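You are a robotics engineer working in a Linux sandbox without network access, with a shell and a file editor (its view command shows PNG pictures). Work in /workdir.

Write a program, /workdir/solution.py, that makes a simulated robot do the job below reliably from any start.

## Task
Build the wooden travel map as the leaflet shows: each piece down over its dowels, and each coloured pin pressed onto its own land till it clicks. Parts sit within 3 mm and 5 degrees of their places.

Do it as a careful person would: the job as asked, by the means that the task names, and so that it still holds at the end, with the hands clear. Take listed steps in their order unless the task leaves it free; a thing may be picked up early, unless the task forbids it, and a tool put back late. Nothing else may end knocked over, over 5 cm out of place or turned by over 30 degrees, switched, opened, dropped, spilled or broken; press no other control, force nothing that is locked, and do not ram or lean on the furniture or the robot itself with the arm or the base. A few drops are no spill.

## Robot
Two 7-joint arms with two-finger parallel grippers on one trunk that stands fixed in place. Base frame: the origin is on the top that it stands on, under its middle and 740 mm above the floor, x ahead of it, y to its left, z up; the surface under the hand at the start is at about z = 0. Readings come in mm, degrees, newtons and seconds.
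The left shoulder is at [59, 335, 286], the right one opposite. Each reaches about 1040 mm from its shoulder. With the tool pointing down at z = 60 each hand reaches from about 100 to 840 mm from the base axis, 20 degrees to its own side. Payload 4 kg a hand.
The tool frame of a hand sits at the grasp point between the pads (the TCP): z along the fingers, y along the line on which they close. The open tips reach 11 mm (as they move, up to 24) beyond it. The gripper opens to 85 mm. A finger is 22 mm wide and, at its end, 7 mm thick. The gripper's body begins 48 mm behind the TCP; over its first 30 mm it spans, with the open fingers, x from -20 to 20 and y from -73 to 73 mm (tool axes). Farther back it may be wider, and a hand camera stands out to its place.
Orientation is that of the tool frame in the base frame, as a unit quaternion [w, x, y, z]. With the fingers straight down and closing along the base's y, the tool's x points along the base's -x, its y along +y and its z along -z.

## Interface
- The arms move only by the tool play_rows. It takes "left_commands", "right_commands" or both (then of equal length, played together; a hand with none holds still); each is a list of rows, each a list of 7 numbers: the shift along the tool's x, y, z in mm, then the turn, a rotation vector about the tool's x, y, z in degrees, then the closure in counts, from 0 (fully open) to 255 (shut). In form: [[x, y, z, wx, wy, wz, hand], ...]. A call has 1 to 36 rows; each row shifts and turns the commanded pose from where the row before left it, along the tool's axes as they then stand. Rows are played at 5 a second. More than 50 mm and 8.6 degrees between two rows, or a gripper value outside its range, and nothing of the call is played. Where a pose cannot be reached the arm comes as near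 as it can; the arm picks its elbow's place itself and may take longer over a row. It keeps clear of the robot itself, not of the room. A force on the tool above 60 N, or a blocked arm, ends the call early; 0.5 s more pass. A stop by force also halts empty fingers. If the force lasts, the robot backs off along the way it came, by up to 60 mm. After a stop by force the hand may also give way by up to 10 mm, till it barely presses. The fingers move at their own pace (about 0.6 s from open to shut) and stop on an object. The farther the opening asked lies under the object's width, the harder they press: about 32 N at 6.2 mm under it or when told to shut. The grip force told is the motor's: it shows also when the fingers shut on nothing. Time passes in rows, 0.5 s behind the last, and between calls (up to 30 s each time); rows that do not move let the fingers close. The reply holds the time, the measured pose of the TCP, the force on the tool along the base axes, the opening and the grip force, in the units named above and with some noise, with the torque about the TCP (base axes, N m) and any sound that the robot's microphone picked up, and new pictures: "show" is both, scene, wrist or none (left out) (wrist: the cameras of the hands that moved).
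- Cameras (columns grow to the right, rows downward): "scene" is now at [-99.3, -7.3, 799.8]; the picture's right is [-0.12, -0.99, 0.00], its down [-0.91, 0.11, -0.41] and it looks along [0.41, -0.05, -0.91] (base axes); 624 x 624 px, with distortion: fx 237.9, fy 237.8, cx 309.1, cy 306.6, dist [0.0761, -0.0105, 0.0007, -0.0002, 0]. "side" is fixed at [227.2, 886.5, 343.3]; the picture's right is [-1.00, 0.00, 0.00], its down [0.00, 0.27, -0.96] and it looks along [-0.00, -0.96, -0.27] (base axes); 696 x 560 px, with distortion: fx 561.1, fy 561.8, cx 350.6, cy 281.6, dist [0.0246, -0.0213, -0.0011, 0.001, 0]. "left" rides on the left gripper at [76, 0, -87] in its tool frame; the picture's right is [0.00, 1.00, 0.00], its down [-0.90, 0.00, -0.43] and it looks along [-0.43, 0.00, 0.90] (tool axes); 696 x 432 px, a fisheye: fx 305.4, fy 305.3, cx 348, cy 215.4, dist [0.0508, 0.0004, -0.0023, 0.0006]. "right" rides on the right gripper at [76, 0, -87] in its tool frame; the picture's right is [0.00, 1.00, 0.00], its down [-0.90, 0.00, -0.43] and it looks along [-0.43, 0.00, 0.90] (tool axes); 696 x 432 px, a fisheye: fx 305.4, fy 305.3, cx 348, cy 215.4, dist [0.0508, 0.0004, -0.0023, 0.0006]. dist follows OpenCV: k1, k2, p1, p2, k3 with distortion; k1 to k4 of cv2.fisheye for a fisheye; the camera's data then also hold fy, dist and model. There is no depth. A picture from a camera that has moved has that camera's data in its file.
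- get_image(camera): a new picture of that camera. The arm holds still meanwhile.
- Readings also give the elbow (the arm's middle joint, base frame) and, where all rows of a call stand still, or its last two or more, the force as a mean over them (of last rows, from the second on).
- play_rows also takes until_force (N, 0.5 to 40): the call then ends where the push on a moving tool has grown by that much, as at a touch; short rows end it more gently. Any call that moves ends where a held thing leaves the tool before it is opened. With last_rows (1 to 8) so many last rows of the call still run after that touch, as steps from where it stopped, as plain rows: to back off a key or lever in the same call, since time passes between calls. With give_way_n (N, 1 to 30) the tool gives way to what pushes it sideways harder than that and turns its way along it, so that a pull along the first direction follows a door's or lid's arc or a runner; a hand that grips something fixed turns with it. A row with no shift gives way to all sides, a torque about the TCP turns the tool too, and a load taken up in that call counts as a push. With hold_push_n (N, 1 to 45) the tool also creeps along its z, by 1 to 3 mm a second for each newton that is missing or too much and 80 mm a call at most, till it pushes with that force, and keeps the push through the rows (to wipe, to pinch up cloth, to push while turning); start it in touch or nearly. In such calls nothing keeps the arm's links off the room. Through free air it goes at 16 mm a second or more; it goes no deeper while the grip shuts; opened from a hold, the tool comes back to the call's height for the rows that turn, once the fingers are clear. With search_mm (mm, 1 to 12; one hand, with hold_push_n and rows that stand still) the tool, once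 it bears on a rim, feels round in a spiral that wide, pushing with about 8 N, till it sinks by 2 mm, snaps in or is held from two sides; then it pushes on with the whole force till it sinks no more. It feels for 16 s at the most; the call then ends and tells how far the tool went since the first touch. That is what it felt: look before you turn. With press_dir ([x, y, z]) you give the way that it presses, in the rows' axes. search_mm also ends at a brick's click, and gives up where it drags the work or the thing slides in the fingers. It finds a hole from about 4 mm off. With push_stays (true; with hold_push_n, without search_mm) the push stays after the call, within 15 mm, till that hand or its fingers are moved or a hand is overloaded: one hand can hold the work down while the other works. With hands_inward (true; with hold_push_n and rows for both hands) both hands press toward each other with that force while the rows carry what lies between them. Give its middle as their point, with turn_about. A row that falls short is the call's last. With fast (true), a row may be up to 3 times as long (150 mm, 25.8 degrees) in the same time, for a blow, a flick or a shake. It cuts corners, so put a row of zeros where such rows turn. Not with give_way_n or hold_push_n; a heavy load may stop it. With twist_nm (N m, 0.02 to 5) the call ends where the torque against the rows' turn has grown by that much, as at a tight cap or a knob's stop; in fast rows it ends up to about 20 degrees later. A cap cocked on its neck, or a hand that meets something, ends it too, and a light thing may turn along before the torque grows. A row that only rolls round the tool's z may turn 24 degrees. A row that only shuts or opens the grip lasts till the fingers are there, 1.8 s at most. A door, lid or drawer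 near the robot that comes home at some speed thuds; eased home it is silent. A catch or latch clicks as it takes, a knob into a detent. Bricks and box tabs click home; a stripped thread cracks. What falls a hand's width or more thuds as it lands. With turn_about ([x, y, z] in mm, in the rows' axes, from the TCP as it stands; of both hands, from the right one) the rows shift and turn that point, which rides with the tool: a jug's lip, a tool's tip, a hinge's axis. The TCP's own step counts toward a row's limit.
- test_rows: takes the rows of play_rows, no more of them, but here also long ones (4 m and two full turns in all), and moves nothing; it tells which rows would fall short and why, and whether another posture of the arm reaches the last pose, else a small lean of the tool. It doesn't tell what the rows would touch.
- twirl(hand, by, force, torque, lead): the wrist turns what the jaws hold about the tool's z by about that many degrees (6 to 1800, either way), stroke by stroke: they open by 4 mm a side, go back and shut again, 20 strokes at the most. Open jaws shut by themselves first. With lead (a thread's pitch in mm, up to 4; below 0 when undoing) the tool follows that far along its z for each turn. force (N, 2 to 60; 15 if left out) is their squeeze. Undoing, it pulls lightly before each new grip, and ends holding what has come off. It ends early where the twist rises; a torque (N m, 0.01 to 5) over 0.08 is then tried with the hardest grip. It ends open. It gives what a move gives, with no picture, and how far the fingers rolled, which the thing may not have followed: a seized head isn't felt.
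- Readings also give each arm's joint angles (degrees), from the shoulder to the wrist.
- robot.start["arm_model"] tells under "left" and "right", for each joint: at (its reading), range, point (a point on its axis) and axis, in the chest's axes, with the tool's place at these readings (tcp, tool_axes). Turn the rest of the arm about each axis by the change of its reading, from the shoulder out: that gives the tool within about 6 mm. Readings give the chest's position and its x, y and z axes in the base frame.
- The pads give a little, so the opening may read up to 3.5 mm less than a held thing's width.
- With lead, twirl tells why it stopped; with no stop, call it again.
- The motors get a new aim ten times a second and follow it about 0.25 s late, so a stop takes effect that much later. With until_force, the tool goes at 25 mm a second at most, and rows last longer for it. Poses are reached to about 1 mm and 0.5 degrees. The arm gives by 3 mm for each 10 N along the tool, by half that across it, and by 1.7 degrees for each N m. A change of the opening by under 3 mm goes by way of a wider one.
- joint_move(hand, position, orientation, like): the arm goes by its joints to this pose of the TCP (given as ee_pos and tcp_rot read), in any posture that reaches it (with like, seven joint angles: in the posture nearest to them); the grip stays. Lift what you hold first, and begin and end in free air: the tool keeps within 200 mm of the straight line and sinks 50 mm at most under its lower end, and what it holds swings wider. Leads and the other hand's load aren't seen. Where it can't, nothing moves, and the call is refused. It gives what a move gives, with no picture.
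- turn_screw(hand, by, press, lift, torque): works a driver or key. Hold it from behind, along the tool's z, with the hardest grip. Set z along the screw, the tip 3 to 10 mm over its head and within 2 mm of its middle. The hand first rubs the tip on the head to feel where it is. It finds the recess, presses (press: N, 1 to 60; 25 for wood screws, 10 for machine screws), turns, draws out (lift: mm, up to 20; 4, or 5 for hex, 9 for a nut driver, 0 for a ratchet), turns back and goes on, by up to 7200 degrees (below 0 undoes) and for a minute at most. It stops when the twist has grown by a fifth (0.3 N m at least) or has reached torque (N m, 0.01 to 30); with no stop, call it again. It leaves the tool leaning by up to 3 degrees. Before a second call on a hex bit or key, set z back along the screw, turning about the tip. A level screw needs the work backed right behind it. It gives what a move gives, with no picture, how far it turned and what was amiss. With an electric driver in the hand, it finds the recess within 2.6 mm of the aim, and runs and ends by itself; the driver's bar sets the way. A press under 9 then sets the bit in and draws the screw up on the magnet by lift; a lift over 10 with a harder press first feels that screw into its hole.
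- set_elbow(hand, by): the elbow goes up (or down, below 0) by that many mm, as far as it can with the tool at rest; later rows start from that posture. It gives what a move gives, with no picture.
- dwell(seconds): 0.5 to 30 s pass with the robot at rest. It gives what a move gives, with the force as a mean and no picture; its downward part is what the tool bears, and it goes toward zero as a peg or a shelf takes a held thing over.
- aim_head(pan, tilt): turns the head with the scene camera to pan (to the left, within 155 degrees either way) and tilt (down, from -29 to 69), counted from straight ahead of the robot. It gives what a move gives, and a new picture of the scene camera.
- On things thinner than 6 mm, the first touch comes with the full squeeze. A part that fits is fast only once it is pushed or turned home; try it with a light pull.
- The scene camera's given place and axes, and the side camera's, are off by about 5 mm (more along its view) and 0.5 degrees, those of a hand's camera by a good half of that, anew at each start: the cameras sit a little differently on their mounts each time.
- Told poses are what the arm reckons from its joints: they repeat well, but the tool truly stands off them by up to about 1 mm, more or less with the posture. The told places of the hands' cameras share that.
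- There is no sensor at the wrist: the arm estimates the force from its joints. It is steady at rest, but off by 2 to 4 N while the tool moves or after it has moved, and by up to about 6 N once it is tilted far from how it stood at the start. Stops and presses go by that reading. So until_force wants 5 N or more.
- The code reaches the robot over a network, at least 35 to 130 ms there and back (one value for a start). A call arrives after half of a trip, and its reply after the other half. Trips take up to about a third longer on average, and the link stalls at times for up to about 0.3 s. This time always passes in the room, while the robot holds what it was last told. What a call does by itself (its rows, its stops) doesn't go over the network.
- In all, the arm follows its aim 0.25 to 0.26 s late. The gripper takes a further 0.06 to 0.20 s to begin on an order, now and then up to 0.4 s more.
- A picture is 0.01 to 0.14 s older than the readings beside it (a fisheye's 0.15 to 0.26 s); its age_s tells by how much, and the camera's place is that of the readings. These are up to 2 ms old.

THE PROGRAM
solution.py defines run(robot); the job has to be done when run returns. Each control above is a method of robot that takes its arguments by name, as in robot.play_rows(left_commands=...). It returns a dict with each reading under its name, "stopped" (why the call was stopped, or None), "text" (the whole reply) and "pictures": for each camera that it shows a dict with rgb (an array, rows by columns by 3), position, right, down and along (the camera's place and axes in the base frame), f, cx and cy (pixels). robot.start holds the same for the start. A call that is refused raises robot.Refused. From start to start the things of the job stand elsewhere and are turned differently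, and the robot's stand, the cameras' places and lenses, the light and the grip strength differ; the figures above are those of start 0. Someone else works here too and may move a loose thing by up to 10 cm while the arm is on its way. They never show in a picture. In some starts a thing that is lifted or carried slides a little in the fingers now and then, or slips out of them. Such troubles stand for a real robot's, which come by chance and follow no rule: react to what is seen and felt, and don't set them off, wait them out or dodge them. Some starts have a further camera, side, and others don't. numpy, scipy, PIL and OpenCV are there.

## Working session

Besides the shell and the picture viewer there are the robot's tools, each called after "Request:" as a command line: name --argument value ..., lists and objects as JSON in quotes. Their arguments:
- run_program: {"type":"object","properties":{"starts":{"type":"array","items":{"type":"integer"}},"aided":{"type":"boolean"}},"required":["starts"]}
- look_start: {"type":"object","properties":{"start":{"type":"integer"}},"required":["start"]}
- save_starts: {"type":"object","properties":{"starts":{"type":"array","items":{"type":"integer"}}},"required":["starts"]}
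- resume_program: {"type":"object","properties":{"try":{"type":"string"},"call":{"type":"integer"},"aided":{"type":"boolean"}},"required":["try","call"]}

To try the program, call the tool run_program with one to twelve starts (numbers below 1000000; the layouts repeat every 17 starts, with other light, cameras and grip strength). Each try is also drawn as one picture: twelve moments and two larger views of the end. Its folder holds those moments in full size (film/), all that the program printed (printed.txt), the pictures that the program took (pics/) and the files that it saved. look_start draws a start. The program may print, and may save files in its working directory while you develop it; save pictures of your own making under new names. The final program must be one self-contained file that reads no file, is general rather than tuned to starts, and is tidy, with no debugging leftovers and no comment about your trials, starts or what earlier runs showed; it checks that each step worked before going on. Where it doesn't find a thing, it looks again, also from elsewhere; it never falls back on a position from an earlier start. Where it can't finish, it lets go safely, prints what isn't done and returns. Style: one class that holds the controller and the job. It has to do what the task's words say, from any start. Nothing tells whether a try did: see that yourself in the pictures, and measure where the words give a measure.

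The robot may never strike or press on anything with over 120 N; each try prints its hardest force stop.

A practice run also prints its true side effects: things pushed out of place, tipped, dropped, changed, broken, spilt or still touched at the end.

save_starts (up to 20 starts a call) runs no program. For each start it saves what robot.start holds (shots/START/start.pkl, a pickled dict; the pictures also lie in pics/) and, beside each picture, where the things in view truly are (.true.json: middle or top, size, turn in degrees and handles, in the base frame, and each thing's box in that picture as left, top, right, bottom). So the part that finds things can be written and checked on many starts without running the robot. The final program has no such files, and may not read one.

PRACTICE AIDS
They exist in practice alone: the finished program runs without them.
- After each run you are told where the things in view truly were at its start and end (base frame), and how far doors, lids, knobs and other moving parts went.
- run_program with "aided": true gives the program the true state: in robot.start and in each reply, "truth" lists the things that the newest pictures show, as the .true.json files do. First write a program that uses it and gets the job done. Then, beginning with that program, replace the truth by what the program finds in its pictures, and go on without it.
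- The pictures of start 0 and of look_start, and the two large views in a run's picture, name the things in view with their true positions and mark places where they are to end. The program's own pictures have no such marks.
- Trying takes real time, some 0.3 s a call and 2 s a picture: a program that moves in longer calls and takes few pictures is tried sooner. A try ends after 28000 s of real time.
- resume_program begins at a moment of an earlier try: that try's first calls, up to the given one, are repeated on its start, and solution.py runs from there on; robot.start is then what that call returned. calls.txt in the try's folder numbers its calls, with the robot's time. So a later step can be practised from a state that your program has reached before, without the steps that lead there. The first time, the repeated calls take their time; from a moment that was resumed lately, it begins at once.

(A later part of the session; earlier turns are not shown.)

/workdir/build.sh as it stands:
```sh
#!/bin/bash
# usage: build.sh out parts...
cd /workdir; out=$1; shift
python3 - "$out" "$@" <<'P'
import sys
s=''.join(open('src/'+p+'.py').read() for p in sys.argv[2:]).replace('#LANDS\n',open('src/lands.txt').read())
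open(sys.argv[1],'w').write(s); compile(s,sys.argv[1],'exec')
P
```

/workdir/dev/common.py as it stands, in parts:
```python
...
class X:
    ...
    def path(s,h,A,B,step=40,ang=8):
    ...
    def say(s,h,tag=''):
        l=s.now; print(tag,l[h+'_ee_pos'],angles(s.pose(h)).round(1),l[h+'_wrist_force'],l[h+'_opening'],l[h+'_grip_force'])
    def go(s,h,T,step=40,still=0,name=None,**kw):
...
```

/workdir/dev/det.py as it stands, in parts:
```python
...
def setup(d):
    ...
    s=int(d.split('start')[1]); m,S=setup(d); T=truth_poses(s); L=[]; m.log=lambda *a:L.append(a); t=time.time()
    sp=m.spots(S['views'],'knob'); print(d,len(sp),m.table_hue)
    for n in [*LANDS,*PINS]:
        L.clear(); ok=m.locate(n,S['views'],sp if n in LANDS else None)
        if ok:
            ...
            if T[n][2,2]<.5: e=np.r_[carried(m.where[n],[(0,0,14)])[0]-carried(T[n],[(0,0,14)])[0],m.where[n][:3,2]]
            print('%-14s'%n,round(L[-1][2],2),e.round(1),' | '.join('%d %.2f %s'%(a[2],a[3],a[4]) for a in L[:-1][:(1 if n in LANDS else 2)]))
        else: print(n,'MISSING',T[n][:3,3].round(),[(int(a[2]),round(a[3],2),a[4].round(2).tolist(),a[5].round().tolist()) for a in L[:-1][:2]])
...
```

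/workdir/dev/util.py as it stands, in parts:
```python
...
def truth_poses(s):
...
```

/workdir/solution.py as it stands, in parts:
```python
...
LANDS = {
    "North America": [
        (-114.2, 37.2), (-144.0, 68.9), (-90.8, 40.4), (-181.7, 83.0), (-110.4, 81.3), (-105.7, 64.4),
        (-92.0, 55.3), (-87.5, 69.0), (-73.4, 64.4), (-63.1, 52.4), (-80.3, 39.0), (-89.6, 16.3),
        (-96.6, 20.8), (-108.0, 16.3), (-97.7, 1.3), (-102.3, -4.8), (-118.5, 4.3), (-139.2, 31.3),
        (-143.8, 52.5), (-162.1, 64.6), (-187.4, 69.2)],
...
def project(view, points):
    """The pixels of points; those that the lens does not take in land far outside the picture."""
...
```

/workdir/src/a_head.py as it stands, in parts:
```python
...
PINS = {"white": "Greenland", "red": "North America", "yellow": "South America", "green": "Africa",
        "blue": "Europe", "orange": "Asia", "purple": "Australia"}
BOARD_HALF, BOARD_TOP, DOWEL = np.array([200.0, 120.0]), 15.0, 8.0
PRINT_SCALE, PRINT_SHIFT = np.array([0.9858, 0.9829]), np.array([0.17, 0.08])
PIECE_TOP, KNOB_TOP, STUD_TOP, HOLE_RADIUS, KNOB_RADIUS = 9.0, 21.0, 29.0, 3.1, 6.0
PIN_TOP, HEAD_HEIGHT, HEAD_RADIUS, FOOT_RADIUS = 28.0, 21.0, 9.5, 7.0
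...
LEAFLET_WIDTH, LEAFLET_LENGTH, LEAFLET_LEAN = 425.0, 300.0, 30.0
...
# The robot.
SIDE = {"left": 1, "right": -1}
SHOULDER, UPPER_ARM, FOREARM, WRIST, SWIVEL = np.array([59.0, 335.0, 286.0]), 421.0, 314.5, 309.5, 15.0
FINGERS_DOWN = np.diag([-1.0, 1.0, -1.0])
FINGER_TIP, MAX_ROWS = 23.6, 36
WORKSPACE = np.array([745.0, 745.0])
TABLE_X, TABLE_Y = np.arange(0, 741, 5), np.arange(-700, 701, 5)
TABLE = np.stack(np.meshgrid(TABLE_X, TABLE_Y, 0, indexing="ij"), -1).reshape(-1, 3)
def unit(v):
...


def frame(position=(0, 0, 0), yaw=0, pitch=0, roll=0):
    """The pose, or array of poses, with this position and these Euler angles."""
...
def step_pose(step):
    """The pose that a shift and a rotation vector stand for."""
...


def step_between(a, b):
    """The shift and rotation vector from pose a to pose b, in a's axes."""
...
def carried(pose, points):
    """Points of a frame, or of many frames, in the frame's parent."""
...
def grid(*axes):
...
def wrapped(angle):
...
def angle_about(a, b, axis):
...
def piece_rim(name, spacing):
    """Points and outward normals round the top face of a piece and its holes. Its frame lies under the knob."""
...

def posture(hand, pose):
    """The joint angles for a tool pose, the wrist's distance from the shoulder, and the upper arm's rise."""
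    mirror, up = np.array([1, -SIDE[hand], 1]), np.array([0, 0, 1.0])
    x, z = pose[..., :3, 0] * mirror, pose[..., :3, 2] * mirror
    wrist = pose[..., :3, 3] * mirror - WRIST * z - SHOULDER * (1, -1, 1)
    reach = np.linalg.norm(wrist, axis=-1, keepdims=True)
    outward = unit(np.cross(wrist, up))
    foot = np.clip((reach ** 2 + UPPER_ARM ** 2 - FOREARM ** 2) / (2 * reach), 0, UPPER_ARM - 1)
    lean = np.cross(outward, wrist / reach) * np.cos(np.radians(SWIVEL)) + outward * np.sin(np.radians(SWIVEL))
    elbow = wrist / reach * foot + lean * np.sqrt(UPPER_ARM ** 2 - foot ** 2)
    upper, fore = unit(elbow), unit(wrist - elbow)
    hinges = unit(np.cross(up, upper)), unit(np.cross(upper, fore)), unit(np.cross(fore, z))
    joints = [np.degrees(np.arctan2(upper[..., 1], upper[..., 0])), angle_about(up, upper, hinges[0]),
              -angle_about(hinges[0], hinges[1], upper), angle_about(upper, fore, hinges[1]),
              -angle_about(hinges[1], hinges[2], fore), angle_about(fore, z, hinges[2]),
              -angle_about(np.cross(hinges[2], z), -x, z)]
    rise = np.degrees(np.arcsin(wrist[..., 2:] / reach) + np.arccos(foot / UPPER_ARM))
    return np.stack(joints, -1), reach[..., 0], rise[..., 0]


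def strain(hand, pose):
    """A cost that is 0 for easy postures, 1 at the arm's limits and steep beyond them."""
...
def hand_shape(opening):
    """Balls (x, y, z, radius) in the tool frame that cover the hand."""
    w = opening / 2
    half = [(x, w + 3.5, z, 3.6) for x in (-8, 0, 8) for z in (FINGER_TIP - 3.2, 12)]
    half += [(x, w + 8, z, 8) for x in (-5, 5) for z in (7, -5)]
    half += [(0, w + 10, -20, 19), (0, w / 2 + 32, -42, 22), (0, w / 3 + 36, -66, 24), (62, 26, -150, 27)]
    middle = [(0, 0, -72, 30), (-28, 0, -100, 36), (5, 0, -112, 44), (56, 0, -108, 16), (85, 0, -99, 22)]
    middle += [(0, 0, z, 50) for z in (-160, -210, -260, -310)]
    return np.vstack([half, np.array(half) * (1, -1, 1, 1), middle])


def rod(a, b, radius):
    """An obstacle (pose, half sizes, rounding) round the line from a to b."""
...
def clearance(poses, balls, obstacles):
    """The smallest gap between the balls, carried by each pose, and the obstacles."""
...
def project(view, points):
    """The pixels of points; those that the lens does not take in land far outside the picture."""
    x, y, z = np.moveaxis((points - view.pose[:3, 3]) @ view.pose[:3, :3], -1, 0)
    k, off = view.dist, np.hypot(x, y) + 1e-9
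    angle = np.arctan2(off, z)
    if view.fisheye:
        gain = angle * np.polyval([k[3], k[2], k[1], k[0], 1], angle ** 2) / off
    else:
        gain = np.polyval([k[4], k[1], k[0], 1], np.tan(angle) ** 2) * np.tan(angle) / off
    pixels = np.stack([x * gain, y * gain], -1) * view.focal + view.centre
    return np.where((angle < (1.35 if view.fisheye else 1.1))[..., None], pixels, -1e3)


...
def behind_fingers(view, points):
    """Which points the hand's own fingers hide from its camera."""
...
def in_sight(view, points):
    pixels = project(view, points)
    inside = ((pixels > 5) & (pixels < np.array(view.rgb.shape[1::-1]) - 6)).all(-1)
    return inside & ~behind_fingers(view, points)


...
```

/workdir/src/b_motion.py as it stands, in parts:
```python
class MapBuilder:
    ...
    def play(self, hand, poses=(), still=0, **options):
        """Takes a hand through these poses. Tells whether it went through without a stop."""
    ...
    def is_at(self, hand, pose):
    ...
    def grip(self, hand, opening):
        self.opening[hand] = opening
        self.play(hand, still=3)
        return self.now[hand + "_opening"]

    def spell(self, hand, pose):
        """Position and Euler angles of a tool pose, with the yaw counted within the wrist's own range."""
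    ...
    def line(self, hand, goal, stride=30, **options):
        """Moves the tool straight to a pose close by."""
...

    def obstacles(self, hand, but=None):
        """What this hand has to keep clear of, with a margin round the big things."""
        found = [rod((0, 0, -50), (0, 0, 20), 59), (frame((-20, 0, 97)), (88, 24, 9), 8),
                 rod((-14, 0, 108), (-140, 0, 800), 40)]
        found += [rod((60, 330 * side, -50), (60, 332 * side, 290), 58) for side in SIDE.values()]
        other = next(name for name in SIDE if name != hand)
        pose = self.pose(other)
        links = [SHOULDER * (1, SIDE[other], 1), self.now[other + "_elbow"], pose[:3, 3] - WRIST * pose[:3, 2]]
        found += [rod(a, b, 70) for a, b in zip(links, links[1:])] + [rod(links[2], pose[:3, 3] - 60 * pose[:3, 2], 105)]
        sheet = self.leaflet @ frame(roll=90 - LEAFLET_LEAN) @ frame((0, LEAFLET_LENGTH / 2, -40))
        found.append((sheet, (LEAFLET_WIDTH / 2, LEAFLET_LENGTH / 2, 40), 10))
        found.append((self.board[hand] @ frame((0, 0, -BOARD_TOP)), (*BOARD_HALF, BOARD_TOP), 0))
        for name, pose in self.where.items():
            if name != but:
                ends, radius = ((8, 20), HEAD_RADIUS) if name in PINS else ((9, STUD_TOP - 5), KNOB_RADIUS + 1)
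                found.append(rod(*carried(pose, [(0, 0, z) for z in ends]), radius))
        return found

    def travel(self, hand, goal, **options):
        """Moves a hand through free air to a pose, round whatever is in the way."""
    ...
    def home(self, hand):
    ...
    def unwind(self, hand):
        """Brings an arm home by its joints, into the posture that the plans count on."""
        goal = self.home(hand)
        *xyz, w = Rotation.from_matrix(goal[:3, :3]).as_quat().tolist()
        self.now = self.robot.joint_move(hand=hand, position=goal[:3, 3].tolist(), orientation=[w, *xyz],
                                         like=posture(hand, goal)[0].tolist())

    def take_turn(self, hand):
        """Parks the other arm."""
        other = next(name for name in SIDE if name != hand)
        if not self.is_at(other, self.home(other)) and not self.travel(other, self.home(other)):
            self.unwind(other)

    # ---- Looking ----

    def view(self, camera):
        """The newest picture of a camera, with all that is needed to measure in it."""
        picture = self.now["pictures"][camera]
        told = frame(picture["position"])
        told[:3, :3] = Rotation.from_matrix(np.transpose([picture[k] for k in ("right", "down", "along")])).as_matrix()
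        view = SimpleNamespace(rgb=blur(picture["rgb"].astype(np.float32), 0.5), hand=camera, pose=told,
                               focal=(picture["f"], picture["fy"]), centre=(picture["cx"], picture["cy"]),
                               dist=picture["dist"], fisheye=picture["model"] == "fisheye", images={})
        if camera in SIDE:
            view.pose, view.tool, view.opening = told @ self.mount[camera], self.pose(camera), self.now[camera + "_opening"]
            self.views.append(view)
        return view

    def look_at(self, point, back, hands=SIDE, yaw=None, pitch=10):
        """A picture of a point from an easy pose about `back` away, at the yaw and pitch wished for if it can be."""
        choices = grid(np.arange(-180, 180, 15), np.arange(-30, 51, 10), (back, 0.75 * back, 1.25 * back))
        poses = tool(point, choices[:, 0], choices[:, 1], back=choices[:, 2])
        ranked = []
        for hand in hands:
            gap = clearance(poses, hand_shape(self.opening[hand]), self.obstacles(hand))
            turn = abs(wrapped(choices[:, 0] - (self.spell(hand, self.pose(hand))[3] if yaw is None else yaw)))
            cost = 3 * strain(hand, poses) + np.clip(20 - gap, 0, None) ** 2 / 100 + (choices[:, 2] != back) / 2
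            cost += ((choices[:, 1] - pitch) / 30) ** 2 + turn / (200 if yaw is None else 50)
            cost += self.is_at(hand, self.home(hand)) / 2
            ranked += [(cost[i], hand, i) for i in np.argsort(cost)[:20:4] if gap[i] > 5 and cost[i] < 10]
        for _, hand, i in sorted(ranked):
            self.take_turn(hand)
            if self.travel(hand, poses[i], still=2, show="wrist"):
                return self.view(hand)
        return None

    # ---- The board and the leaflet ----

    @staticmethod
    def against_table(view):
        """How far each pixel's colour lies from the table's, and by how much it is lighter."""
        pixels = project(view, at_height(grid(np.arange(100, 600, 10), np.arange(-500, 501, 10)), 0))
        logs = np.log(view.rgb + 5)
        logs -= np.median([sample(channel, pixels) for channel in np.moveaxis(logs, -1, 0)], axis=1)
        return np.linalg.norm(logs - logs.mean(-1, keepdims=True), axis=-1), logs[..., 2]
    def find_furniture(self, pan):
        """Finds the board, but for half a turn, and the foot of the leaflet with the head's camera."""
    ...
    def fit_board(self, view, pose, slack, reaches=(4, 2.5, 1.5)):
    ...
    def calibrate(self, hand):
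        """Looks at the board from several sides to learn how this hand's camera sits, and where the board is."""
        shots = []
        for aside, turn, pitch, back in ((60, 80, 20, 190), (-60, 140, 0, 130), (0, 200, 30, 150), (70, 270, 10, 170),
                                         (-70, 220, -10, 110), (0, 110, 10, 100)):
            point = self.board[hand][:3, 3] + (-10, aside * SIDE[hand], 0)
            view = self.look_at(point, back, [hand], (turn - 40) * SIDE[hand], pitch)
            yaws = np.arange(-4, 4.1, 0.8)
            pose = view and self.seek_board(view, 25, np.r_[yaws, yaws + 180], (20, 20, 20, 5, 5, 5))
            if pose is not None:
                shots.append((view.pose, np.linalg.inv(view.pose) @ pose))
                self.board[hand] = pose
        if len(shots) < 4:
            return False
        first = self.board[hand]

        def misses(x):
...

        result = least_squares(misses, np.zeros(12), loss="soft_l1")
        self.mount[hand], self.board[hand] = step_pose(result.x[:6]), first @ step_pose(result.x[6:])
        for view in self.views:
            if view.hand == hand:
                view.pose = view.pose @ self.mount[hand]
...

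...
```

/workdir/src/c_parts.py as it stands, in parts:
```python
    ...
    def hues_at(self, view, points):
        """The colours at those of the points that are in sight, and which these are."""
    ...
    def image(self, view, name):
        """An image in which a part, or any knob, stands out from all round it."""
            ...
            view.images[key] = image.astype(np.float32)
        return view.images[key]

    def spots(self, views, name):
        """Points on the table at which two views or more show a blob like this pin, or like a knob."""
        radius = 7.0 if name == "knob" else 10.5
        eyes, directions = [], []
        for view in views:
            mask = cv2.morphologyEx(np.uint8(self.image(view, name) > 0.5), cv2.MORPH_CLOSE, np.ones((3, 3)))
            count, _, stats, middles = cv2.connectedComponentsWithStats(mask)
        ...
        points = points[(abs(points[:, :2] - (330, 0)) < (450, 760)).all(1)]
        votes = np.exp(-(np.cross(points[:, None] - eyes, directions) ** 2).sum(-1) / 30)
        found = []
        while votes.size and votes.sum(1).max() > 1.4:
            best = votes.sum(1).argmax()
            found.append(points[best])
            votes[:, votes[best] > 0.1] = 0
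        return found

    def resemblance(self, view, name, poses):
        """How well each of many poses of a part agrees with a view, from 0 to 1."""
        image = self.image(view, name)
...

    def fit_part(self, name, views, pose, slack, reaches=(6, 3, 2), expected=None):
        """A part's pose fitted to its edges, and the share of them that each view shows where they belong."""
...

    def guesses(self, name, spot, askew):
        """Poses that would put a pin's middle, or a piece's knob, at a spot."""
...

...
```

View /workdir/tmp/m.png

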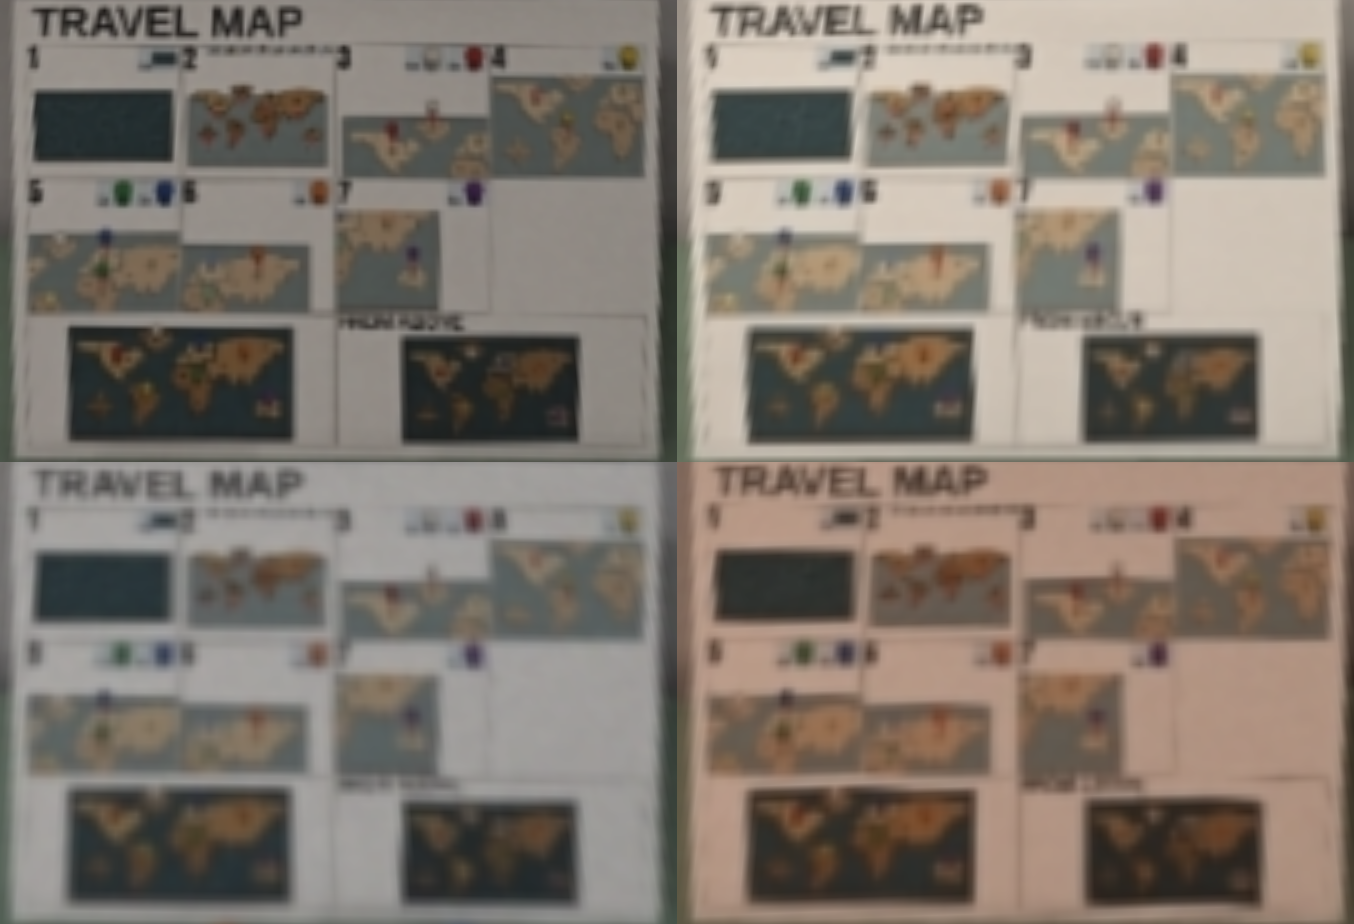

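```bash
cd /workdir && python3 - <<'E'
import re
s=open('src/a_head.py').read()
s=s.replace('return np.where((angle < (1.35 if view.fisheye else 1.1))[..., None], pixels, -1e3)','return np.where((angle < LENS_ANGLE)[..., None], pixels, -1e3)')
s=s.replace('''    return inside & ~behind_fingers(view, points)
''','''    ahead = unit(points - view.pose[:3, 3]) @ view.pose[:3, 2] > np.cos(LENS_ANGLE - 0.025)
    return inside & ahead & ~behind_fingers(view, points)
''')
s=s.replace('''FINGER_TIP, MAX_ROWS = 23.6, 36
''','''FINGER_TIP, MAX_ROWS, LENS_ANGLE = 23.6, 36, 1.115
OPEN, HOVER = 34.0, 75.0
YAWS, PITCHES = np.arange(0, 360, 10), np.arange(-60, 61, 10)
LOOKOUTS = np.array([(200, 40), (130, 170), (250, 320), (400, 120), (540, 330), (500, 540), (220, 520)])
''')
s=s.replace('''def posture(hand, pose):''','''def middle(name, pose):
    """Where a pin's middle is, or a piece's knob."""
    return carried(pose, [(0, 0, GRIP_HEIGHT)])[..., 0, :]


def radius(name):
    return PIN_TOP if name in PINS else np.linalg.norm(piece_rim(name, 10)[0][:, :2], axis=1).max()


def lifted(pose, height):
    return frame((0, 0, height)) @ pose


def backed(pose, distance):
    return pose @ frame((0, 0, -distance))


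def posture(hand, pose):''').replace('def middle(name, pose):','def middle(pose):')
s=s.replace('PIECE_TOP, KNOB_TOP, STUD_TOP, HOLE_RADIUS, KNOB_RADIUS = 9.0, 21.0, 29.0, 3.1, 6.0','PIECE_TOP, GRIP_HEIGHT, KNOB_TOP, STUD_TOP, HOLE_RADIUS, KNOB_RADIUS = 9.0, 16.5, 21.0, 29.0, 3.1, 6.0')
s=s.replace('''    middle = [(0, 0, -72, 30)''','''    body = [(0, 0, -72, 30)''').replace('    middle += [(0, 0, z, 50)','    body += [(0, 0, z, 50)').replace('(1, -1, 1, 1), middle])','(1, -1, 1, 1), body])')
s=s.replace('def radius(name):','def extent(name):\n    """How far a part reaches from the origin of its frame."""')
open('src/a_head.py','w').write(s)

s=open('src/b_motion.py').read()
a=s.index('        other = next(name for name in SIDE if name != hand)\n        pose = self.pose(other)'); b=s.index('        found.append((self.board[hand] @')
s=s[:a]+'''        parked = self.home(OTHER[hand])
        found += [rod(backed(parked, WRIST)[:3, 3], backed(parked, 60)[:3, 3], 105), self.stand()]
'''+s[b:]
s=s.replace('''    def obstacles(self, hand, but=None):
        """What this hand has to keep clear of, with a margin round the big things."""''','''    def stand(self):
        """The leaflet on its stand, as an obstacle."""
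        sheet = self.leaflet @ frame(roll=90 - LEAFLET_LEAN) @ frame((0, LEAFLET_LENGTH / 2, -40))
        return sheet, (LEAFLET_WIDTH / 2, LEAFLET_LENGTH / 2, 40), 10

    def obstacles(self, hand, but=None):
        """What this hand has to keep clear of while the other is parked, with a margin round the big things."""''')
s=s.replace('''        goal = self.home(hand)
        *xyz, w''','''        pose, goal = self.pose(hand), self.home(hand)
        if pose[2, 3] < 170:
            self.line(hand, backed(pose, 180 - pose[2, 3]), until_force=15)
        *xyz, w''')
a=s.index('    def take_turn'); b=s.index('    # ---- Looking')
s=s[:a]+'''    def park(self, hand):
        if not self.is_at(hand, self.home(hand)) and not self.travel(hand, self.home(hand)):
            self.unwind(hand)

    def visit(self, hand, goal):
        """Parks the other arm, takes an empty hand to a pose and gives its picture from there."""
        self.park(OTHER[hand])
        if not self.travel(hand, goal, still=2, show="wrist"):
            self.unwind(hand)
            if not self.travel(hand, goal, still=2, show="wrist"):
                return None
        return self.view(hand)

'''+s[b:]
s=s.replace('''            self.views.append(view)
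        return view''','''        return view''')
a=s.index('        for _, hand, i in sorted(ranked):'); b=s.index('    # ---- The board and')
s=s[:a]+'''        for _, hand, i in sorted(ranked)[:3]:
            view = self.visit(hand, poses[i])
            if view:
                self.views.append(view)
                return view
        return None

'''+s[b:]
s=s.replace('''        self.mount[hand], self.board[hand] = step_pose(result.x[:6]), first @ step_pose(result.x[6:])
''','''        self.mount[hand], self.board[hand] = step_pose(result.x[:6]), first @ step_pose(result.x[6:])
''')
open('src/b_motion.py','w').write(s)
s=open('src/a_head.py').read()
s=s.replace('SIDE = {"left": 1, "right": -1}','SIDE, OTHER = {"left": 1, "right": -1}, {"left": "right", "right": "left"}')
open('src/a_head.py','w').write(s)

s=open('src/c_parts.py').read()
s=s.replace('''        """Points on the table at which two views or more show a blob like this pin, or like a knob."""
        radius = 7.0 if name == "knob" else 10.5
''','''        """Points at which the views show a blob like this pin, or like a piece's knob, and no other part is known."""
        kind, radius = (name, 10.5) if name in PINS else ("knob", 7.0)
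''').replace('np.uint8(self.image(view, name) > 0.5)','np.uint8(self.image(view, kind) > 0.5)')
a=s.index('        votes = np.exp('); b=s.index('    def resemblance')
s=s[:a]+'''        votes = np.exp(-(np.cross(points[:, None] - eyes, directions) ** 2).sum(-1) / 30)
        found = []
        while votes.size and votes.max() > 0.9:
            best = (votes.sum(1) - abs(points[:, 2] - GRIP_HEIGHT) / 100).argmax()
            found.append(points[best])
            votes[:, votes[best] >= min(0.1, votes[best].max())] = 0
        taken = [self.stand(), *(rod(middle(pose), middle(pose), 10) for other, pose in self.where.items() if other != name)]
        return [spot for spot in found if clearance(frame(spot), np.zeros((1, 4)), taken) > 0]

'''+s[b:]
a=s.index('    def guesses')
s=s[:a]+'''    def follow(self, name, view, pose, slack):
        """The pose of a part that lies about where it is expected, from one view. None if it doesn't."""
        guess = pose
        for _ in range(2):
            found, (share,) = self.fit_part(name, [view], guess, slack, expected=pose)
            self.log("follow", name, share, step_between(pose, found))
            if share > 0.7 and self.resemblance(view, name, found) > 0.3:
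                return found
            guesses = pose @ np.array([step_pose(step) for step in self.random.normal(0, 2, (1500, 6)) * slack])
            guess = guesses[self.resemblance(view, name, guesses).argmax()]
        return None

    @staticmethod
    def guesses(name, spot, askew):
        """Poses that would put a pin's middle, or a piece's knob, at a spot."""
        if name in PINS:
            turns = grid(np.arange(0, 360, 15), (60, 83, 105)) if askew else np.zeros((1, 2))
            return backed(frame(spot, *turns.T), GRIP_HEIGHT)
        leans = grid(np.arange(0, 360, 45), (10, 22)) if askew else np.zeros((1, 2))
        leans = frame(spot, *leans.T) @ frame(yaw=-leans[:, 0])
        return (leans[:, None] @ frame((0, 0, -GRIP_HEIGHT), np.arange(0, 360, 4))).reshape(-1, 4, 4)

    def locate(self, name):
        """Finds a part in the views at hand and notes its pose. Tells whether it did."""
        spots, best = self.spots(self.views, name), (0.65, None)
        for askew in (False, True):
            ranked = []
            for spot in spots[:30]:
                near = [view for view in self.views if in_sight(view, spot[None])[0]]
                near = sorted(near, key=lambda view: np.linalg.norm(view.pose[:3, 3] - spot))[:4]
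                if near:
                    poses = self.guesses(name, spot, askew)
                    scores = np.sort([self.resemblance(view, name, poses) for view in near], axis=0)[-2:].mean(0)
                    ranked += [(scores[i], poses[i], near) for i in np.argsort(-scores)[:1 + askew]]
            for _, guess, near in sorted(ranked, key=lambda entry: -entry[0])[:3]:
                lean = 10 if askew else 0.05
                pose, shares = self.fit_part(name, near, guess, (5, 5, 5, lean, lean, 10), (6, 4, 3, 2))
                if name in PINS:
                    shares = np.minimum(shares, [self.resemblance(view, name, pose) + 0.1 for view in near])
                    pose = pin_frame(pose)
                score = np.mean(np.sort([*shares, 0.5, 0.5])[-3:]) - 0.04 * askew
                self.log("  try", name, askew, _, shares, pose[:3, 3], pose[2, 2])
                if score > best[0] and (name in LANDS or askew == (pose[2, 2] < 0.85)):
                    best = (score, pose)
            if best[0] > 0.9:
                break
        if best[1] is not None:
            self.where[name] = best[1]
        for view in self.views:
            view.images.pop(name, None)
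        self.log("locate", name, best[0], best[1] is not None and best[1][:3, 3])
        return best[1] is not None
'''
open('src/c_parts.py','w').write(s)
s=open('src/a_head.py').read()
s=s.replace('''def middle(pose):''','''def pin_frame(pose):
    """A pin's pose, turned about the pin's own axis till its y axis is level."""
    x, y, z = pose[:3, 2]
    return frame(pose[:3, 3], *np.degrees([np.arctan2(y, x), np.arccos(min(z, 1))]))


def middle(pose):''')
open('src/a_head.py','w').write(s)
E
cat > src/d_job.py <<'E'

    # ---- Searching ----

    def survey(self, hand, scatter):
        for x, y in LOOKOUTS + self.random.uniform(-scatter, scatter, LOOKOUTS.shape):
            self.look_at((x, y * SIDE[hand], 0), 200, [hand])

    def take_stock(self):
        """Notes from the views at hand where the loose parts are and where the table is bare."""
        found = [name for name in (*LANDS, *PINS) if name not in self.done and self.locate(name)]
        self.bare[:] = False
        for view in self.views:
            hues, seen = self.hues_at(view, TABLE)
            self.bare[seen] |= np.linalg.norm(hues - self.table_hue[view.hand], axis=1) < 0.05
        return found

    def find(self, name):
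        """Looks for a part round its last known place, then all over the table."""
        self.views = []
        if name in self.where:
            x, y, _ = self.where[name][:3, 3]
            for dx, dy, pitch in ((0, 0, 10), (-40, 70, 0), (40, -70, 20)):
                self.look_at((x + dx, y + dy, 0), 190, pitch=pitch)
            if self.locate(name):
                return True
        for scatter in (30, 80):
            self.views = []
            for hand in SIDE:
                self.survey(hand, scatter)
            if name in self.take_stock():
                return True
        return False

    # ---- Planning ----

    def seat(self, hand, name):
        """Where a part belongs."""
        return self.board[hand] @ frame((*LANDS[PINS.get(name, name)][0], KNOB_TOP if name in PINS else 0))

    @staticmethod
    def grasps(name, pose):
        """Tool poses in a part's frame, by yaw and pitch, that take its knob or its head; and what each costs."""
        grasps = tool((0, 0, HEAD_HEIGHT if name in PINS else GRIP_HEIGHT), YAWS[:, None], PITCHES)
        if name in PINS:
            up, room = (pose @ grasps)[..., 2, :3], 13 if pose[2, 2] > 0.85 else HEAD_RADIUS - 1.5
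        else:
            up, room = grasps[..., 2, :3], GRIP_HEIGHT - PIECE_TOP - 2.3
        slant = abs(up[..., 0])
        depth = (room - (11 - 7 * slant) * slant - (OPEN / 2 + 7) * abs(up[..., 1])) / np.maximum(-up[..., 2], 0.1)
        depth = depth.clip(-5, 11)
        shift = np.stack([7 * up[..., 0], 0 * depth, depth - FINGER_TIP], -1)
        return grasps @ frame(shift), np.clip(4 - depth, 0, None) ** 2 / 8 + 100 * (depth < 0.5)

    def effort(self, hand, name, poses):
        """The cost of working at each of these tool poses: of coming along the fingers, and of lifting."""
        stations = np.stack([poses, backed(poses, HOVER / 2), backed(poses, HOVER), lifted(poses, 25)])
        tilt = np.degrees(np.arccos(np.clip(-poses[..., 2, 2], -1, 1)))
        cost = 3 * strain(hand, stations).max(0) + (tilt / 30) ** 2
        fit_for_use = (cost < 9) & (tilt < 56)
        if fit_for_use.any():
            gap = clearance(stations[:, fit_for_use], hand_shape(OPEN), self.obstacles(hand, name)).min(0)
            cost[fit_for_use] += np.clip(8 - gap, 0, None) ** 2 / 12 + 100 * (gap < 1)
        return cost + 100 * ~fit_for_use

    def transfer(self, name, start, goal=None, tried=()):
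        """The cheapest way to take a part from one pose to another, or to its seat, in one grasp."""
        grasps, grip_cost = self.grasps(name, start)
        plans = []
        for hand in SIDE:
            end = self.seat(hand, name) if goal is None else goal
            taking, putting = grip_cost + self.effort(hand, name, start @ grasps), self.effort(hand, name, end @ grasps)
            for plan in tried:
                likeness = (plan.tool[:3, :3] * (start @ grasps)[..., :3, :3]).sum((-1, -2))
                taking += 2 * (plan.hand == hand) * np.clip(likeness - 2, 0, 1)
            # A pin may be turned about its axis on the way, a piece may not.
            turns = wrapped(YAWS[:, None] - YAWS)[..., None]
            swing = abs(wrapped(turns + angle_about(end[:3, 1], start[:3, 1], (0, 0, 1))))
            cost = taking[:, None] + putting + (swing / 200 if name in PINS else 100 * (turns != 0))
            i, j, k = np.unravel_index(cost.argmin(), cost.shape)
            plans.append(SimpleNamespace(name=name, hand=hand, cost=cost[i, j, k], grasp=grasps[i, k],
                                         tool=start @ grasps[i, k], goal=end @ frame(yaw=YAWS[j] - YAWS[i]),
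                                         final=goal is None))
        return min(plans, key=lambda plan: plan.cost)

    def free_places(self, name):
        """Some poses on the bare table, near its middle, with room for a part."""
        room = ndimage.distance_transform_edt(np.pad(self.bare.reshape(len(TABLE_X), -1), 1))[1:-1, 1:-1].ravel() * 5
        for other, pose in self.where.items():
            if other != name:
                room = np.minimum(room, np.linalg.norm(TABLE - pose[:3, 3], axis=1) - extent(other))
        spots = TABLE[room > extent(name) + 10]
        remoteness = np.linalg.norm(spots - (350, 0, 0), axis=1) * self.random.uniform(1, 6, len(spots))
        spots = spots[np.argsort(remoteness)[:16]]
        return frame(spots, self.random.uniform(0, 360, len(spots)))

    def plan(self, name, tried):
        """How to take a part to its seat or, if that is too hard, first to a better place. None if there is no way."""
        best = self.transfer(name, self.where[name], tried=tried)
        if best.cost > 8:
            for place in self.free_places(name):
                first = self.transfer(name, self.where[name], place, tried)
                first.cost += 2 + self.transfer(name, first.goal).cost
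                best = min(best, first, key=lambda plan: plan.cost)
        self.log("plan", name, best.hand, best.cost, best.final, self.spell(best.hand, best.tool), self.spell(best.hand, best.goal @ best.grasp))
        return best if best.cost < 100 else None

    # ---- Handling ----

    def hold(self, name, pose):
        """Notes a part's pose in the hand."""
        if name in PINS:
            balls = np.array([(0, 0, FOOT_RADIUS, FOOT_RADIUS), (0, 0, HEAD_HEIGHT, HEAD_RADIUS)])
        else:
            rim = piece_rim(name, 14)[0][:, :2]
            balls = np.c_[rim, np.full((len(rim), 2), PIECE_TOP / 2)]
        self.held = SimpleNamespace(name=name, pose=pose, balls=np.c_[carried(pose, balls[:, :3]), balls[:, 3]])

    def still_holds(self, hand):
        """Tells whether the part is still between the fingers; if not, notes where it was lost."""
        if self.held and self.now[hand + "_opening"] < 4:
            self.log("LOST", self.held.name, self.now["stopped"], self.pose(hand)[:3, 3])
            self.where[self.held.name], self.held = frame((self.pose(hand) @ self.held.pose)[:3, 3] * (1, 1, 0)), None
        return self.held is not None

    def tool_for(self, pose):
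        """The tool pose that puts the held part at a pose."""
        return pose @ np.linalg.inv(self.held.pose)

    @staticmethod
    def headroom(name, pose):
        """By how much a part has to be lifted from a pose to pass over all that is on the board."""
        return max(BOARD_TOP + KNOB_TOP + (PIN_TOP + 8 if name in PINS else 20) - pose[2, 3], 15)

    def pick(self, plan):
        """Takes a part and lifts it."""
        hand, name = plan.hand, plan.name
        self.opening[hand] = OPEN
        view = self.visit(hand, backed(self.where[name] @ plan.grasp, HOVER))
        lean = 0.05 if self.where[name][2, 2] > 0.999 else 4
        pose = view and self.follow(name, view, self.where[name], (3, 3, 1, lean, lean, 3 if name in LANDS else 0.05))
        if pose is None:
            return False
        self.where[name], goal = pose, pose @ plan.grasp
        self.line(hand, backed(goal, 40))
        if not self.line(hand, goal, 10, until_force=9):
            self.log("TOUCH", name, self.now["stopped"], step_between(self.pose(hand), goal))
            return False
        self.align(hand, goal, 0.8)
        width = 2 * (HEAD_RADIUS if name in PINS else KNOB_RADIUS)
        self.log("grip", name, self.grip(hand, 0), step_between(self.pose(hand), goal))
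        if abs(self.grip(hand, 0) - width) > 3.5:
            return False
        held = np.linalg.inv(self.pose(hand)) @ pose
        held[1, 3] -= middle(held)[1]
        self.hold(name, held)
        return self.lift(hand)

    def lift(self, hand):
        """Lifts the held part straight up, and on along the fingers."""
        start = self.pose(hand)
        height = self.headroom(self.held.name, start @ self.held.pose)
        clear = lifted(start, min(height, 15 if self.held.name in PINS else 32))
        top = backed(clear, (start[2, 3] + height - clear[2, 3]) / -start[2, 2])
        self.play(hand, [lifted(start, 2), lifted(start, 7), clear, top])
        return self.still_holds(hand)

    def align(self, hand, goal, within):
        """Takes out what the joints have fallen short of a pose."""
        for _ in range(3):
            if np.linalg.norm((self.pose(hand) - goal)[:2, 3]) > within:
                self.play(hand, [goal], still=1)
        self.log("align", step_between(self.pose(hand), goal))

    def show_over(self, hand, goal):
        """Brings the held part above a pose, and measures anew how it is held. Gives the picture."""
        name = self.held.name
        arrived = self.travel(hand, self.tool_for(lifted(goal, self.headroom(name, goal))), still=2, show="wrist")
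        if not self.still_holds(hand) or not arrived:
            self.log("NOT ARRIVED", name, self.now["stopped"])
            return None
        view = self.view(hand)
        pose = self.follow(name, view, view.tool @ self.held.pose, (1.5, 1.5, 0.7, 3, 3, 3 if name in LANDS else 0.05))
        if pose is None:
            return None
        self.hold(name, np.linalg.inv(view.tool) @ pose)
        return view

    def sight(self, view, name):
        """A part's seat as one picture shows it."""
        if name in LANDS:
            board = self.fit_board(view, self.board[view.hand], (2, 2, 0.7, 0.2, 0.2, 0.4))
            return None if board is None else board @ frame((*LANDS[name][0], 0))
        land = self.follow(PINS[name], view, self.seat(view.hand, PINS[name]), (2, 2, 0.7, 0.2, 0.2, 1))
        return None if land is None else land @ frame((0, 0, KNOB_TOP))

    def height_over(self, hand, goal):
        return (self.pose(hand) @ self.held.pose - goal)[2, 3]

    def lower(self, hand, goal, beyond, force):
        """Presses the held part straight down to a pose, and eases off again."""
        start = self.pose(hand)
        way = self.height_over(hand, goal) + beyond
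        poses = [lifted(start, -depth) for depth in np.linspace(0, way, min(int(way / 1.5), MAX_ROWS - 4) + 2)[1:]]
        stopped = not self.play(hand, poses, still=1, until_force=force)
        snapped = "snap" in self.now["text"]
        self.log("lower", self.held.name, self.height_over(hand, goal), stopped, snapped, np.array(self.now[hand + "_wrist_force"]), (self.pose(hand) - start)[:2, 3])
        if not stopped:
            self.play(hand, [lifted(self.pose(hand), self.height_over(hand, goal) + beyond)])
        return snapped

    def feel_in(self, hand, goal, force):
        """Feels round for the hole with a part that bears on a dowel or a stud."""
        down = -self.pose(hand)[2, :3]
        self.play(hand, still=2, hold_push_n=force, search_mm=3, press_dir=down.tolist())
        self.log("SEARCH", self.height_over(hand, goal), self.now["text"][:400])
        return "snap" in self.now["text"]

    def insert(self, hand, goal):
        """Sets the held piece down over its dowels, or presses the held pin onto its stud till it clicks."""
        is_pin = self.held.name in PINS
        ready = self.tool_for(lifted(goal, DOWEL + 3))
        self.line(hand, ready, 12, still=1)
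        self.align(hand, ready, 0.6 if is_pin else 0.25)
        if not self.still_holds(hand):
            return False
        snapped = self.lower(hand, goal, 7 if is_pin else 2.5, 15 if is_pin else 7)
        if not snapped and self.height_over(hand, goal) > (6 if is_pin else 3) and self.still_holds(hand):
            snapped = self.feel_in(hand, goal, 14 if is_pin else 9)
        return snapped or self.height_over(hand, goal) < (4.5 if is_pin else 2.5)

    def release(self, hand):
        """Opens the fingers and draws them back."""
        if self.held:
            self.where[self.held.name], self.held = self.pose(hand) @ self.held.pose, None
        self.grip(hand, OPEN)
        self.line(hand, backed(self.pose(hand), HOVER), 20, still=2, show="wrist")
        return self.view(hand)

    def set_down(self, hand, goal):
        """Puts the held part on the table."""
        self.line(hand, self.tool_for(lifted(goal, 12)), 12, until_force=9)
        if self.still_holds(hand):
            self.lower(hand, goal, 2.5, 7)
        self.release(hand)

    def put(self, plan):
        """Takes the held part to where a plan ends and lets go of it there."""
        hand, name = plan.hand, plan.name
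        for _ in range(3):
            view = self.show_over(hand, plan.goal)
            if view and not plan.final:
                self.set_down(hand, plan.goal)
                return True
            seat = view and self.sight(view, name)
            if seat is None:
                return False
            if name in PINS:
                pin = view.tool @ self.held.pose
                seat = seat @ frame(yaw=angle_about(seat[:3, 1], pin[:3, 1], seat[:3, 2]))
            self.log("seat", name, (seat - self.seat(hand, name))[:3, 3], step_between(view.tool @ self.held.pose, seat))
            if self.insert(hand, seat):
                return self.is_seated(name, self.release(hand))
            if not self.still_holds(hand) or not self.lift(hand):
                return False
        return False

    def is_seated(self, name, view):
        seat = self.seat(view.hand, name)
        pose = self.follow(name, view, seat, (1.5, 1.5, 0.7, 0.5, 0.5, 1))
        return pose is not None and (abs(step_between(seat, pose)) < (2.5, 2.5, 3, 4, 4, 4)).all()

    def back_off(self, hand):
        """After a step has failed: puts back what a hand holds, and draws the hand clear."""
        if self.still_holds(hand):
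            origin = self.where[self.held.name]
            if not self.travel(hand, self.tool_for(lifted(origin, self.headroom(self.held.name, origin)))):
                origin = self.still_holds(hand) and self.pose(hand) @ self.held.pose
            if self.still_holds(hand):
                self.set_down(hand, lifted(origin, -origin[2, 3]))
        elif self.pose(hand)[2, 3] < 100:
            self.release(hand)

    # ---- The job ----

    def assemble(self, name):
        """Brings a part to its seat, in as many moves and tries as it takes. Tells whether it is there."""
        tried, known = [], name in self.where
        for _ in range(8):
            if not known and not self.find(name):
                return False
            plan = self.plan(name, tried)
            known = plan is not None and self.pick(plan) and self.put(plan)
            self.log("RESULT", name, known, self.now["time"])
            if known and plan.final:
                self.where[name] = self.seat(plan.hand, name)
                self.done.append(name)
                return True
            if plan and not known:
                tried.append(plan)
                self.back_off(plan.hand)
        return False

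    def prepare(self):
        """Finds the board, the leaflet and the parts."""
        for hand in SIDE:
            self.unwind(hand)
        if not any(self.find_furniture(pan) for pan in (0, -15, 15)):
            return False
        rough = self.board["left"]
        for hand in SIDE:
            if not any(self.calibrate(hand) for _ in range(2)):
                return False
            self.survey(hand, 0)
        self.leaflet[:2, 3] += (self.board["left"] - rough)[:2, 3]
        self.take_stock()
        return True

    def build(self):
        if self.prepare():
            for name in LANDS:
                self.assemble(name)
            if len(self.done) == len(LANDS):
                all(self.assemble(name) for name in PINS)
            for hand in SIDE:
                self.park(hand)
        missing = [name for name in (*LANDS, *PINS) if name not in self.done]
        print("Not done: " + ", ".join(missing) if missing else "The map is built.")
E
cat > src/t_dev.py <<'E'

    def log(self, *a):
        print('%5.0f' % self.now['time'], file=open('log.txt', 'a'), *[np.round(np.float64(x), 2) if isinstance(x, (float, np.ndarray, np.floating)) else x for x in a])


def run(robot):
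    import pickle, copy
    np.set_printoptions(precision=2, suppress=True, linewidth=200)
    m = MapBuilder(robot)
    record, view0, follow0 = [], m.view, m.follow
    def view(camera):
        v = view0(camera); v.n = len([r for r in record if r[0] == 'view' and r[1]['hand'] == camera]); v.time = m.now['time']
        record.append(('view', {k: x for k, x in vars(v).items() if k not in ('rgb', 'images')}))
        return v
    def follow(name, v, pose, slack):
        out = follow0(name, v, pose, slack)
        record.append(('follow', dict(name=name, hand=v.hand, n=v.n, pose=pose, slack=slack, out=out, held=m.held and m.held.name, done=list(m.done), time=m.now['time'])))
        return out
    m.view, m.follow = view, follow
    try:
        m.build()
    finally:
        pickle.dump(dict(record=record, **{k: getattr(m, k) for k in ('board', 'leaflet', 'mount', 'cast', 'table_hue', 'where', 'bare')}), open('record.pkl', 'wb'))
E
./build.sh solution.py a_head b_motion c_parts d_job t_dev
python3 - <<'E'
s=open('/workdir/dev/det.py').read()
s=s.replace("sp=m.spots(S['views'],'knob'); print(d,len(sp),m.table_hue)","m.views=S['views']; print(d)").replace("m.locate(n,S['views'],sp if n in LANDS else None)","m.locate(n)")
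s=s.replace("print('%-14s'%n,","if L[-1][2]<.9 or abs(e[:3]).max()>1.8: print('%-14s'%n,").replace("L[:-1][:(1 if n in LANDS else 2)]","L[:-1][:1]")
open('/workdir/dev/det.py','w').write(s)
E
python3 dev/det.py | cut -c1-200
```

```text
/workdir/runs/006_start12
compass rose   0.66 [-0.7 -0.6  0.2  0.   0.  -0.5] 0 0.49 [0.95 0.53]
white          0.78 [ -0.    0.3  -1.    0.    0.  -55.2] 0 1.00 [0.57 0.87 0.73 0.75]
orange         0.96 [-0.5 -0.4 -2.3 -0.   0.  94.9] 0 0.80 [0.95 0.93 0.96 0.97]
purple         0.78 [-0.2  0.8 -0.5 -0.   0.  36.6] 0 0.81 [0.9  0.93]
8.901257514953613
/workdir/runs/007_start23
compass rose   0.87 [-0.6  0.3  1.5  0.  -0.  -0.1] 0 0.32 [0.9  0.83 0.88 0.8 ]
white          0.68 [  1.    0.3   0.7   0.    0.  -10.5] 0 1.00 [0.41 0.66 0.43 0.89]
red            0.89 [ 0.8  0.2 -0.4  0.   0.  -5.4] 0 0.73 [0.9  0.81 0.89 0.88]
10.475597143173218
/workdir/runs/007_start26
white          0.83 [-13.9  -5.3   6.4  -8.6  43.9  21. ] 0 1.00 [0.36 0.83 0.63 0.81]
6.5835723876953125
/workdir/runs/007_start27
white MISSING [268. 150.   9.] [(0, np.float32(1.0), [0.37, 0.15, 0.4, 0.54], [284.0, 150.0, -5.0]), (0, np.float32(0.79), [0.32, 0.21], [44.0, 12.0, 2.0])]
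yellow         0.81 [ 1.5  0.6 -0.4 -0.9 -0.   0.3] 0 0.93 [0.57 0.58 0.75 0.6 ]
8.081465721130371
/workdir/runs/007_start28
white          0.87 [  0.4   0.5  -0.4  -0.    0.  171.3] 0 0.97 [0.93 0.27 0.79 0.87]
red            0.9 [-0.4  1.  -0.5 -0.   0.  45.4] 0 0.87 [0.87 0.99 0.78 0.82]
green          0.86 [ -0.5   0.4  -0.8   0.    0.  -80.8] 0 0.97 [0.98 0.64 0.78 0.82]
blue           0.86 [-1.6  1.  -2.9 -0.   0.  42.5] 0 0.85 [0.84 0.96 0.79 0.69]
purple         0.96 [ 0.2 -0.2 -2.1 -0.   0.  70. ] 0 0.93 [0.94 0.87 0.99 0.93]
8.951173782348633
```

```bash
cd /workdir && cat > dev/edges.py <<'E'
import sys; sys.path.insert(0,'/workdir/dev')
from det import *
import solution
def overlay(m,name,v,pose,R=25,size=230,reach=3):
    got=[]; f0=solution.find_edges
    def fe(view,image,points,normals,reach,ridge=False):
        out=f0(view,image,points,normals,reach,ridge); got.append((project(view,points),*out)); return out
    solution.find_edges=fe; m.fit_part(name,[v],pose,(1e-3,)*6,(reach,)); solution.find_edges=f0
    px,found,across,st=got[0]; c=project(v,middle(pose)[None])[0]; k=size/(2*R)
    M=np.array([[k,0,size/2-k*c[0]],[0,k,size/2-k*c[1]]]); out=[]
    for im in (v.rgb,np.dstack([m.image(v,name)*150+50]*3)):
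        t=np.ascontiguousarray(cv2.warpAffine(im.astype(np.float32),M,(size,size),flags=cv2.INTER_CUBIC).clip(0,255).astype(np.uint8))
        for p,q,s in zip(px,found,st):
            cv2.circle(t,tuple(np.rint((p-c)*k+size/2).astype(int).tolist()),1,(0,255,255),-1)
            if s>.05 and im is not v.rgb: cv2.circle(t,tuple(np.rint((q-c)*k+size/2).astype(int).tolist()),1,(255,0,0),-1)
        out.append(t)
    return out,((found-px)*across).sum(1)[st>.05]
if __name__=='__main__':
  tiles=[]
  for d in sorted(glob.glob('/workdir/runs/00[67]_*')):
    s=int(d.split('start')[1]); m,S=setup(d); T=truth_poses(s); m.log=lambda *a:0; line=[]
    for name in [*PINS,'Asia','Europe','compass rose']:
        if T[name][2,2]<.5: continue
        spot=middle(T[name]); near=sorted([v for v in S['views'] if in_sight(v,spot[None])[0]],key=lambda v:np.linalg.norm(v.pose[:3,3]-spot))[:4]
        pose,_=m.fit_part(name,near,T[name],(1,1,.3,.01,.01,1))
        res=[overlay(m,name,v,pose,R=18,size=200) for v in near]
        line.append('%s %.2f'%(name,np.median(np.concatenate([r[1] for r in res]))))
        if name=='white': tiles+=[t for r in res[:3] for t in r[0]]
    print(s,*line)
  sheet(tiles,6)
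E
python3 dev/edges.py
```

```text
12 white 0.11 red -0.42 yellow -0.27 green -0.70 blue -0.24 orange -0.51 purple -0.59 Asia 0.15 Europe 0.16 compass rose 0.33
23 white 0.58 red -0.92 yellow -0.25 green -0.38 blue -0.37 orange -0.39 purple -0.57 Asia 0.09 Europe 0.13 compass rose 0.22
26 white 0.37 red -0.59 yellow -0.51 green -0.64 blue -0.16 orange -0.35 purple -0.60 Asia 0.27 Europe 0.25 compass rose 0.21
27 red -0.78 green -0.52 blue -0.58 orange -0.48 purple -0.65 Asia 0.11 Europe 0.20 compass rose 0.24
28 white 0.12 red -0.69 yellow -0.54 green -0.71 blue -1.09 orange -0.63 purple -0.74 Asia 0.20 Europe 0.19 compass rose 0.23
```

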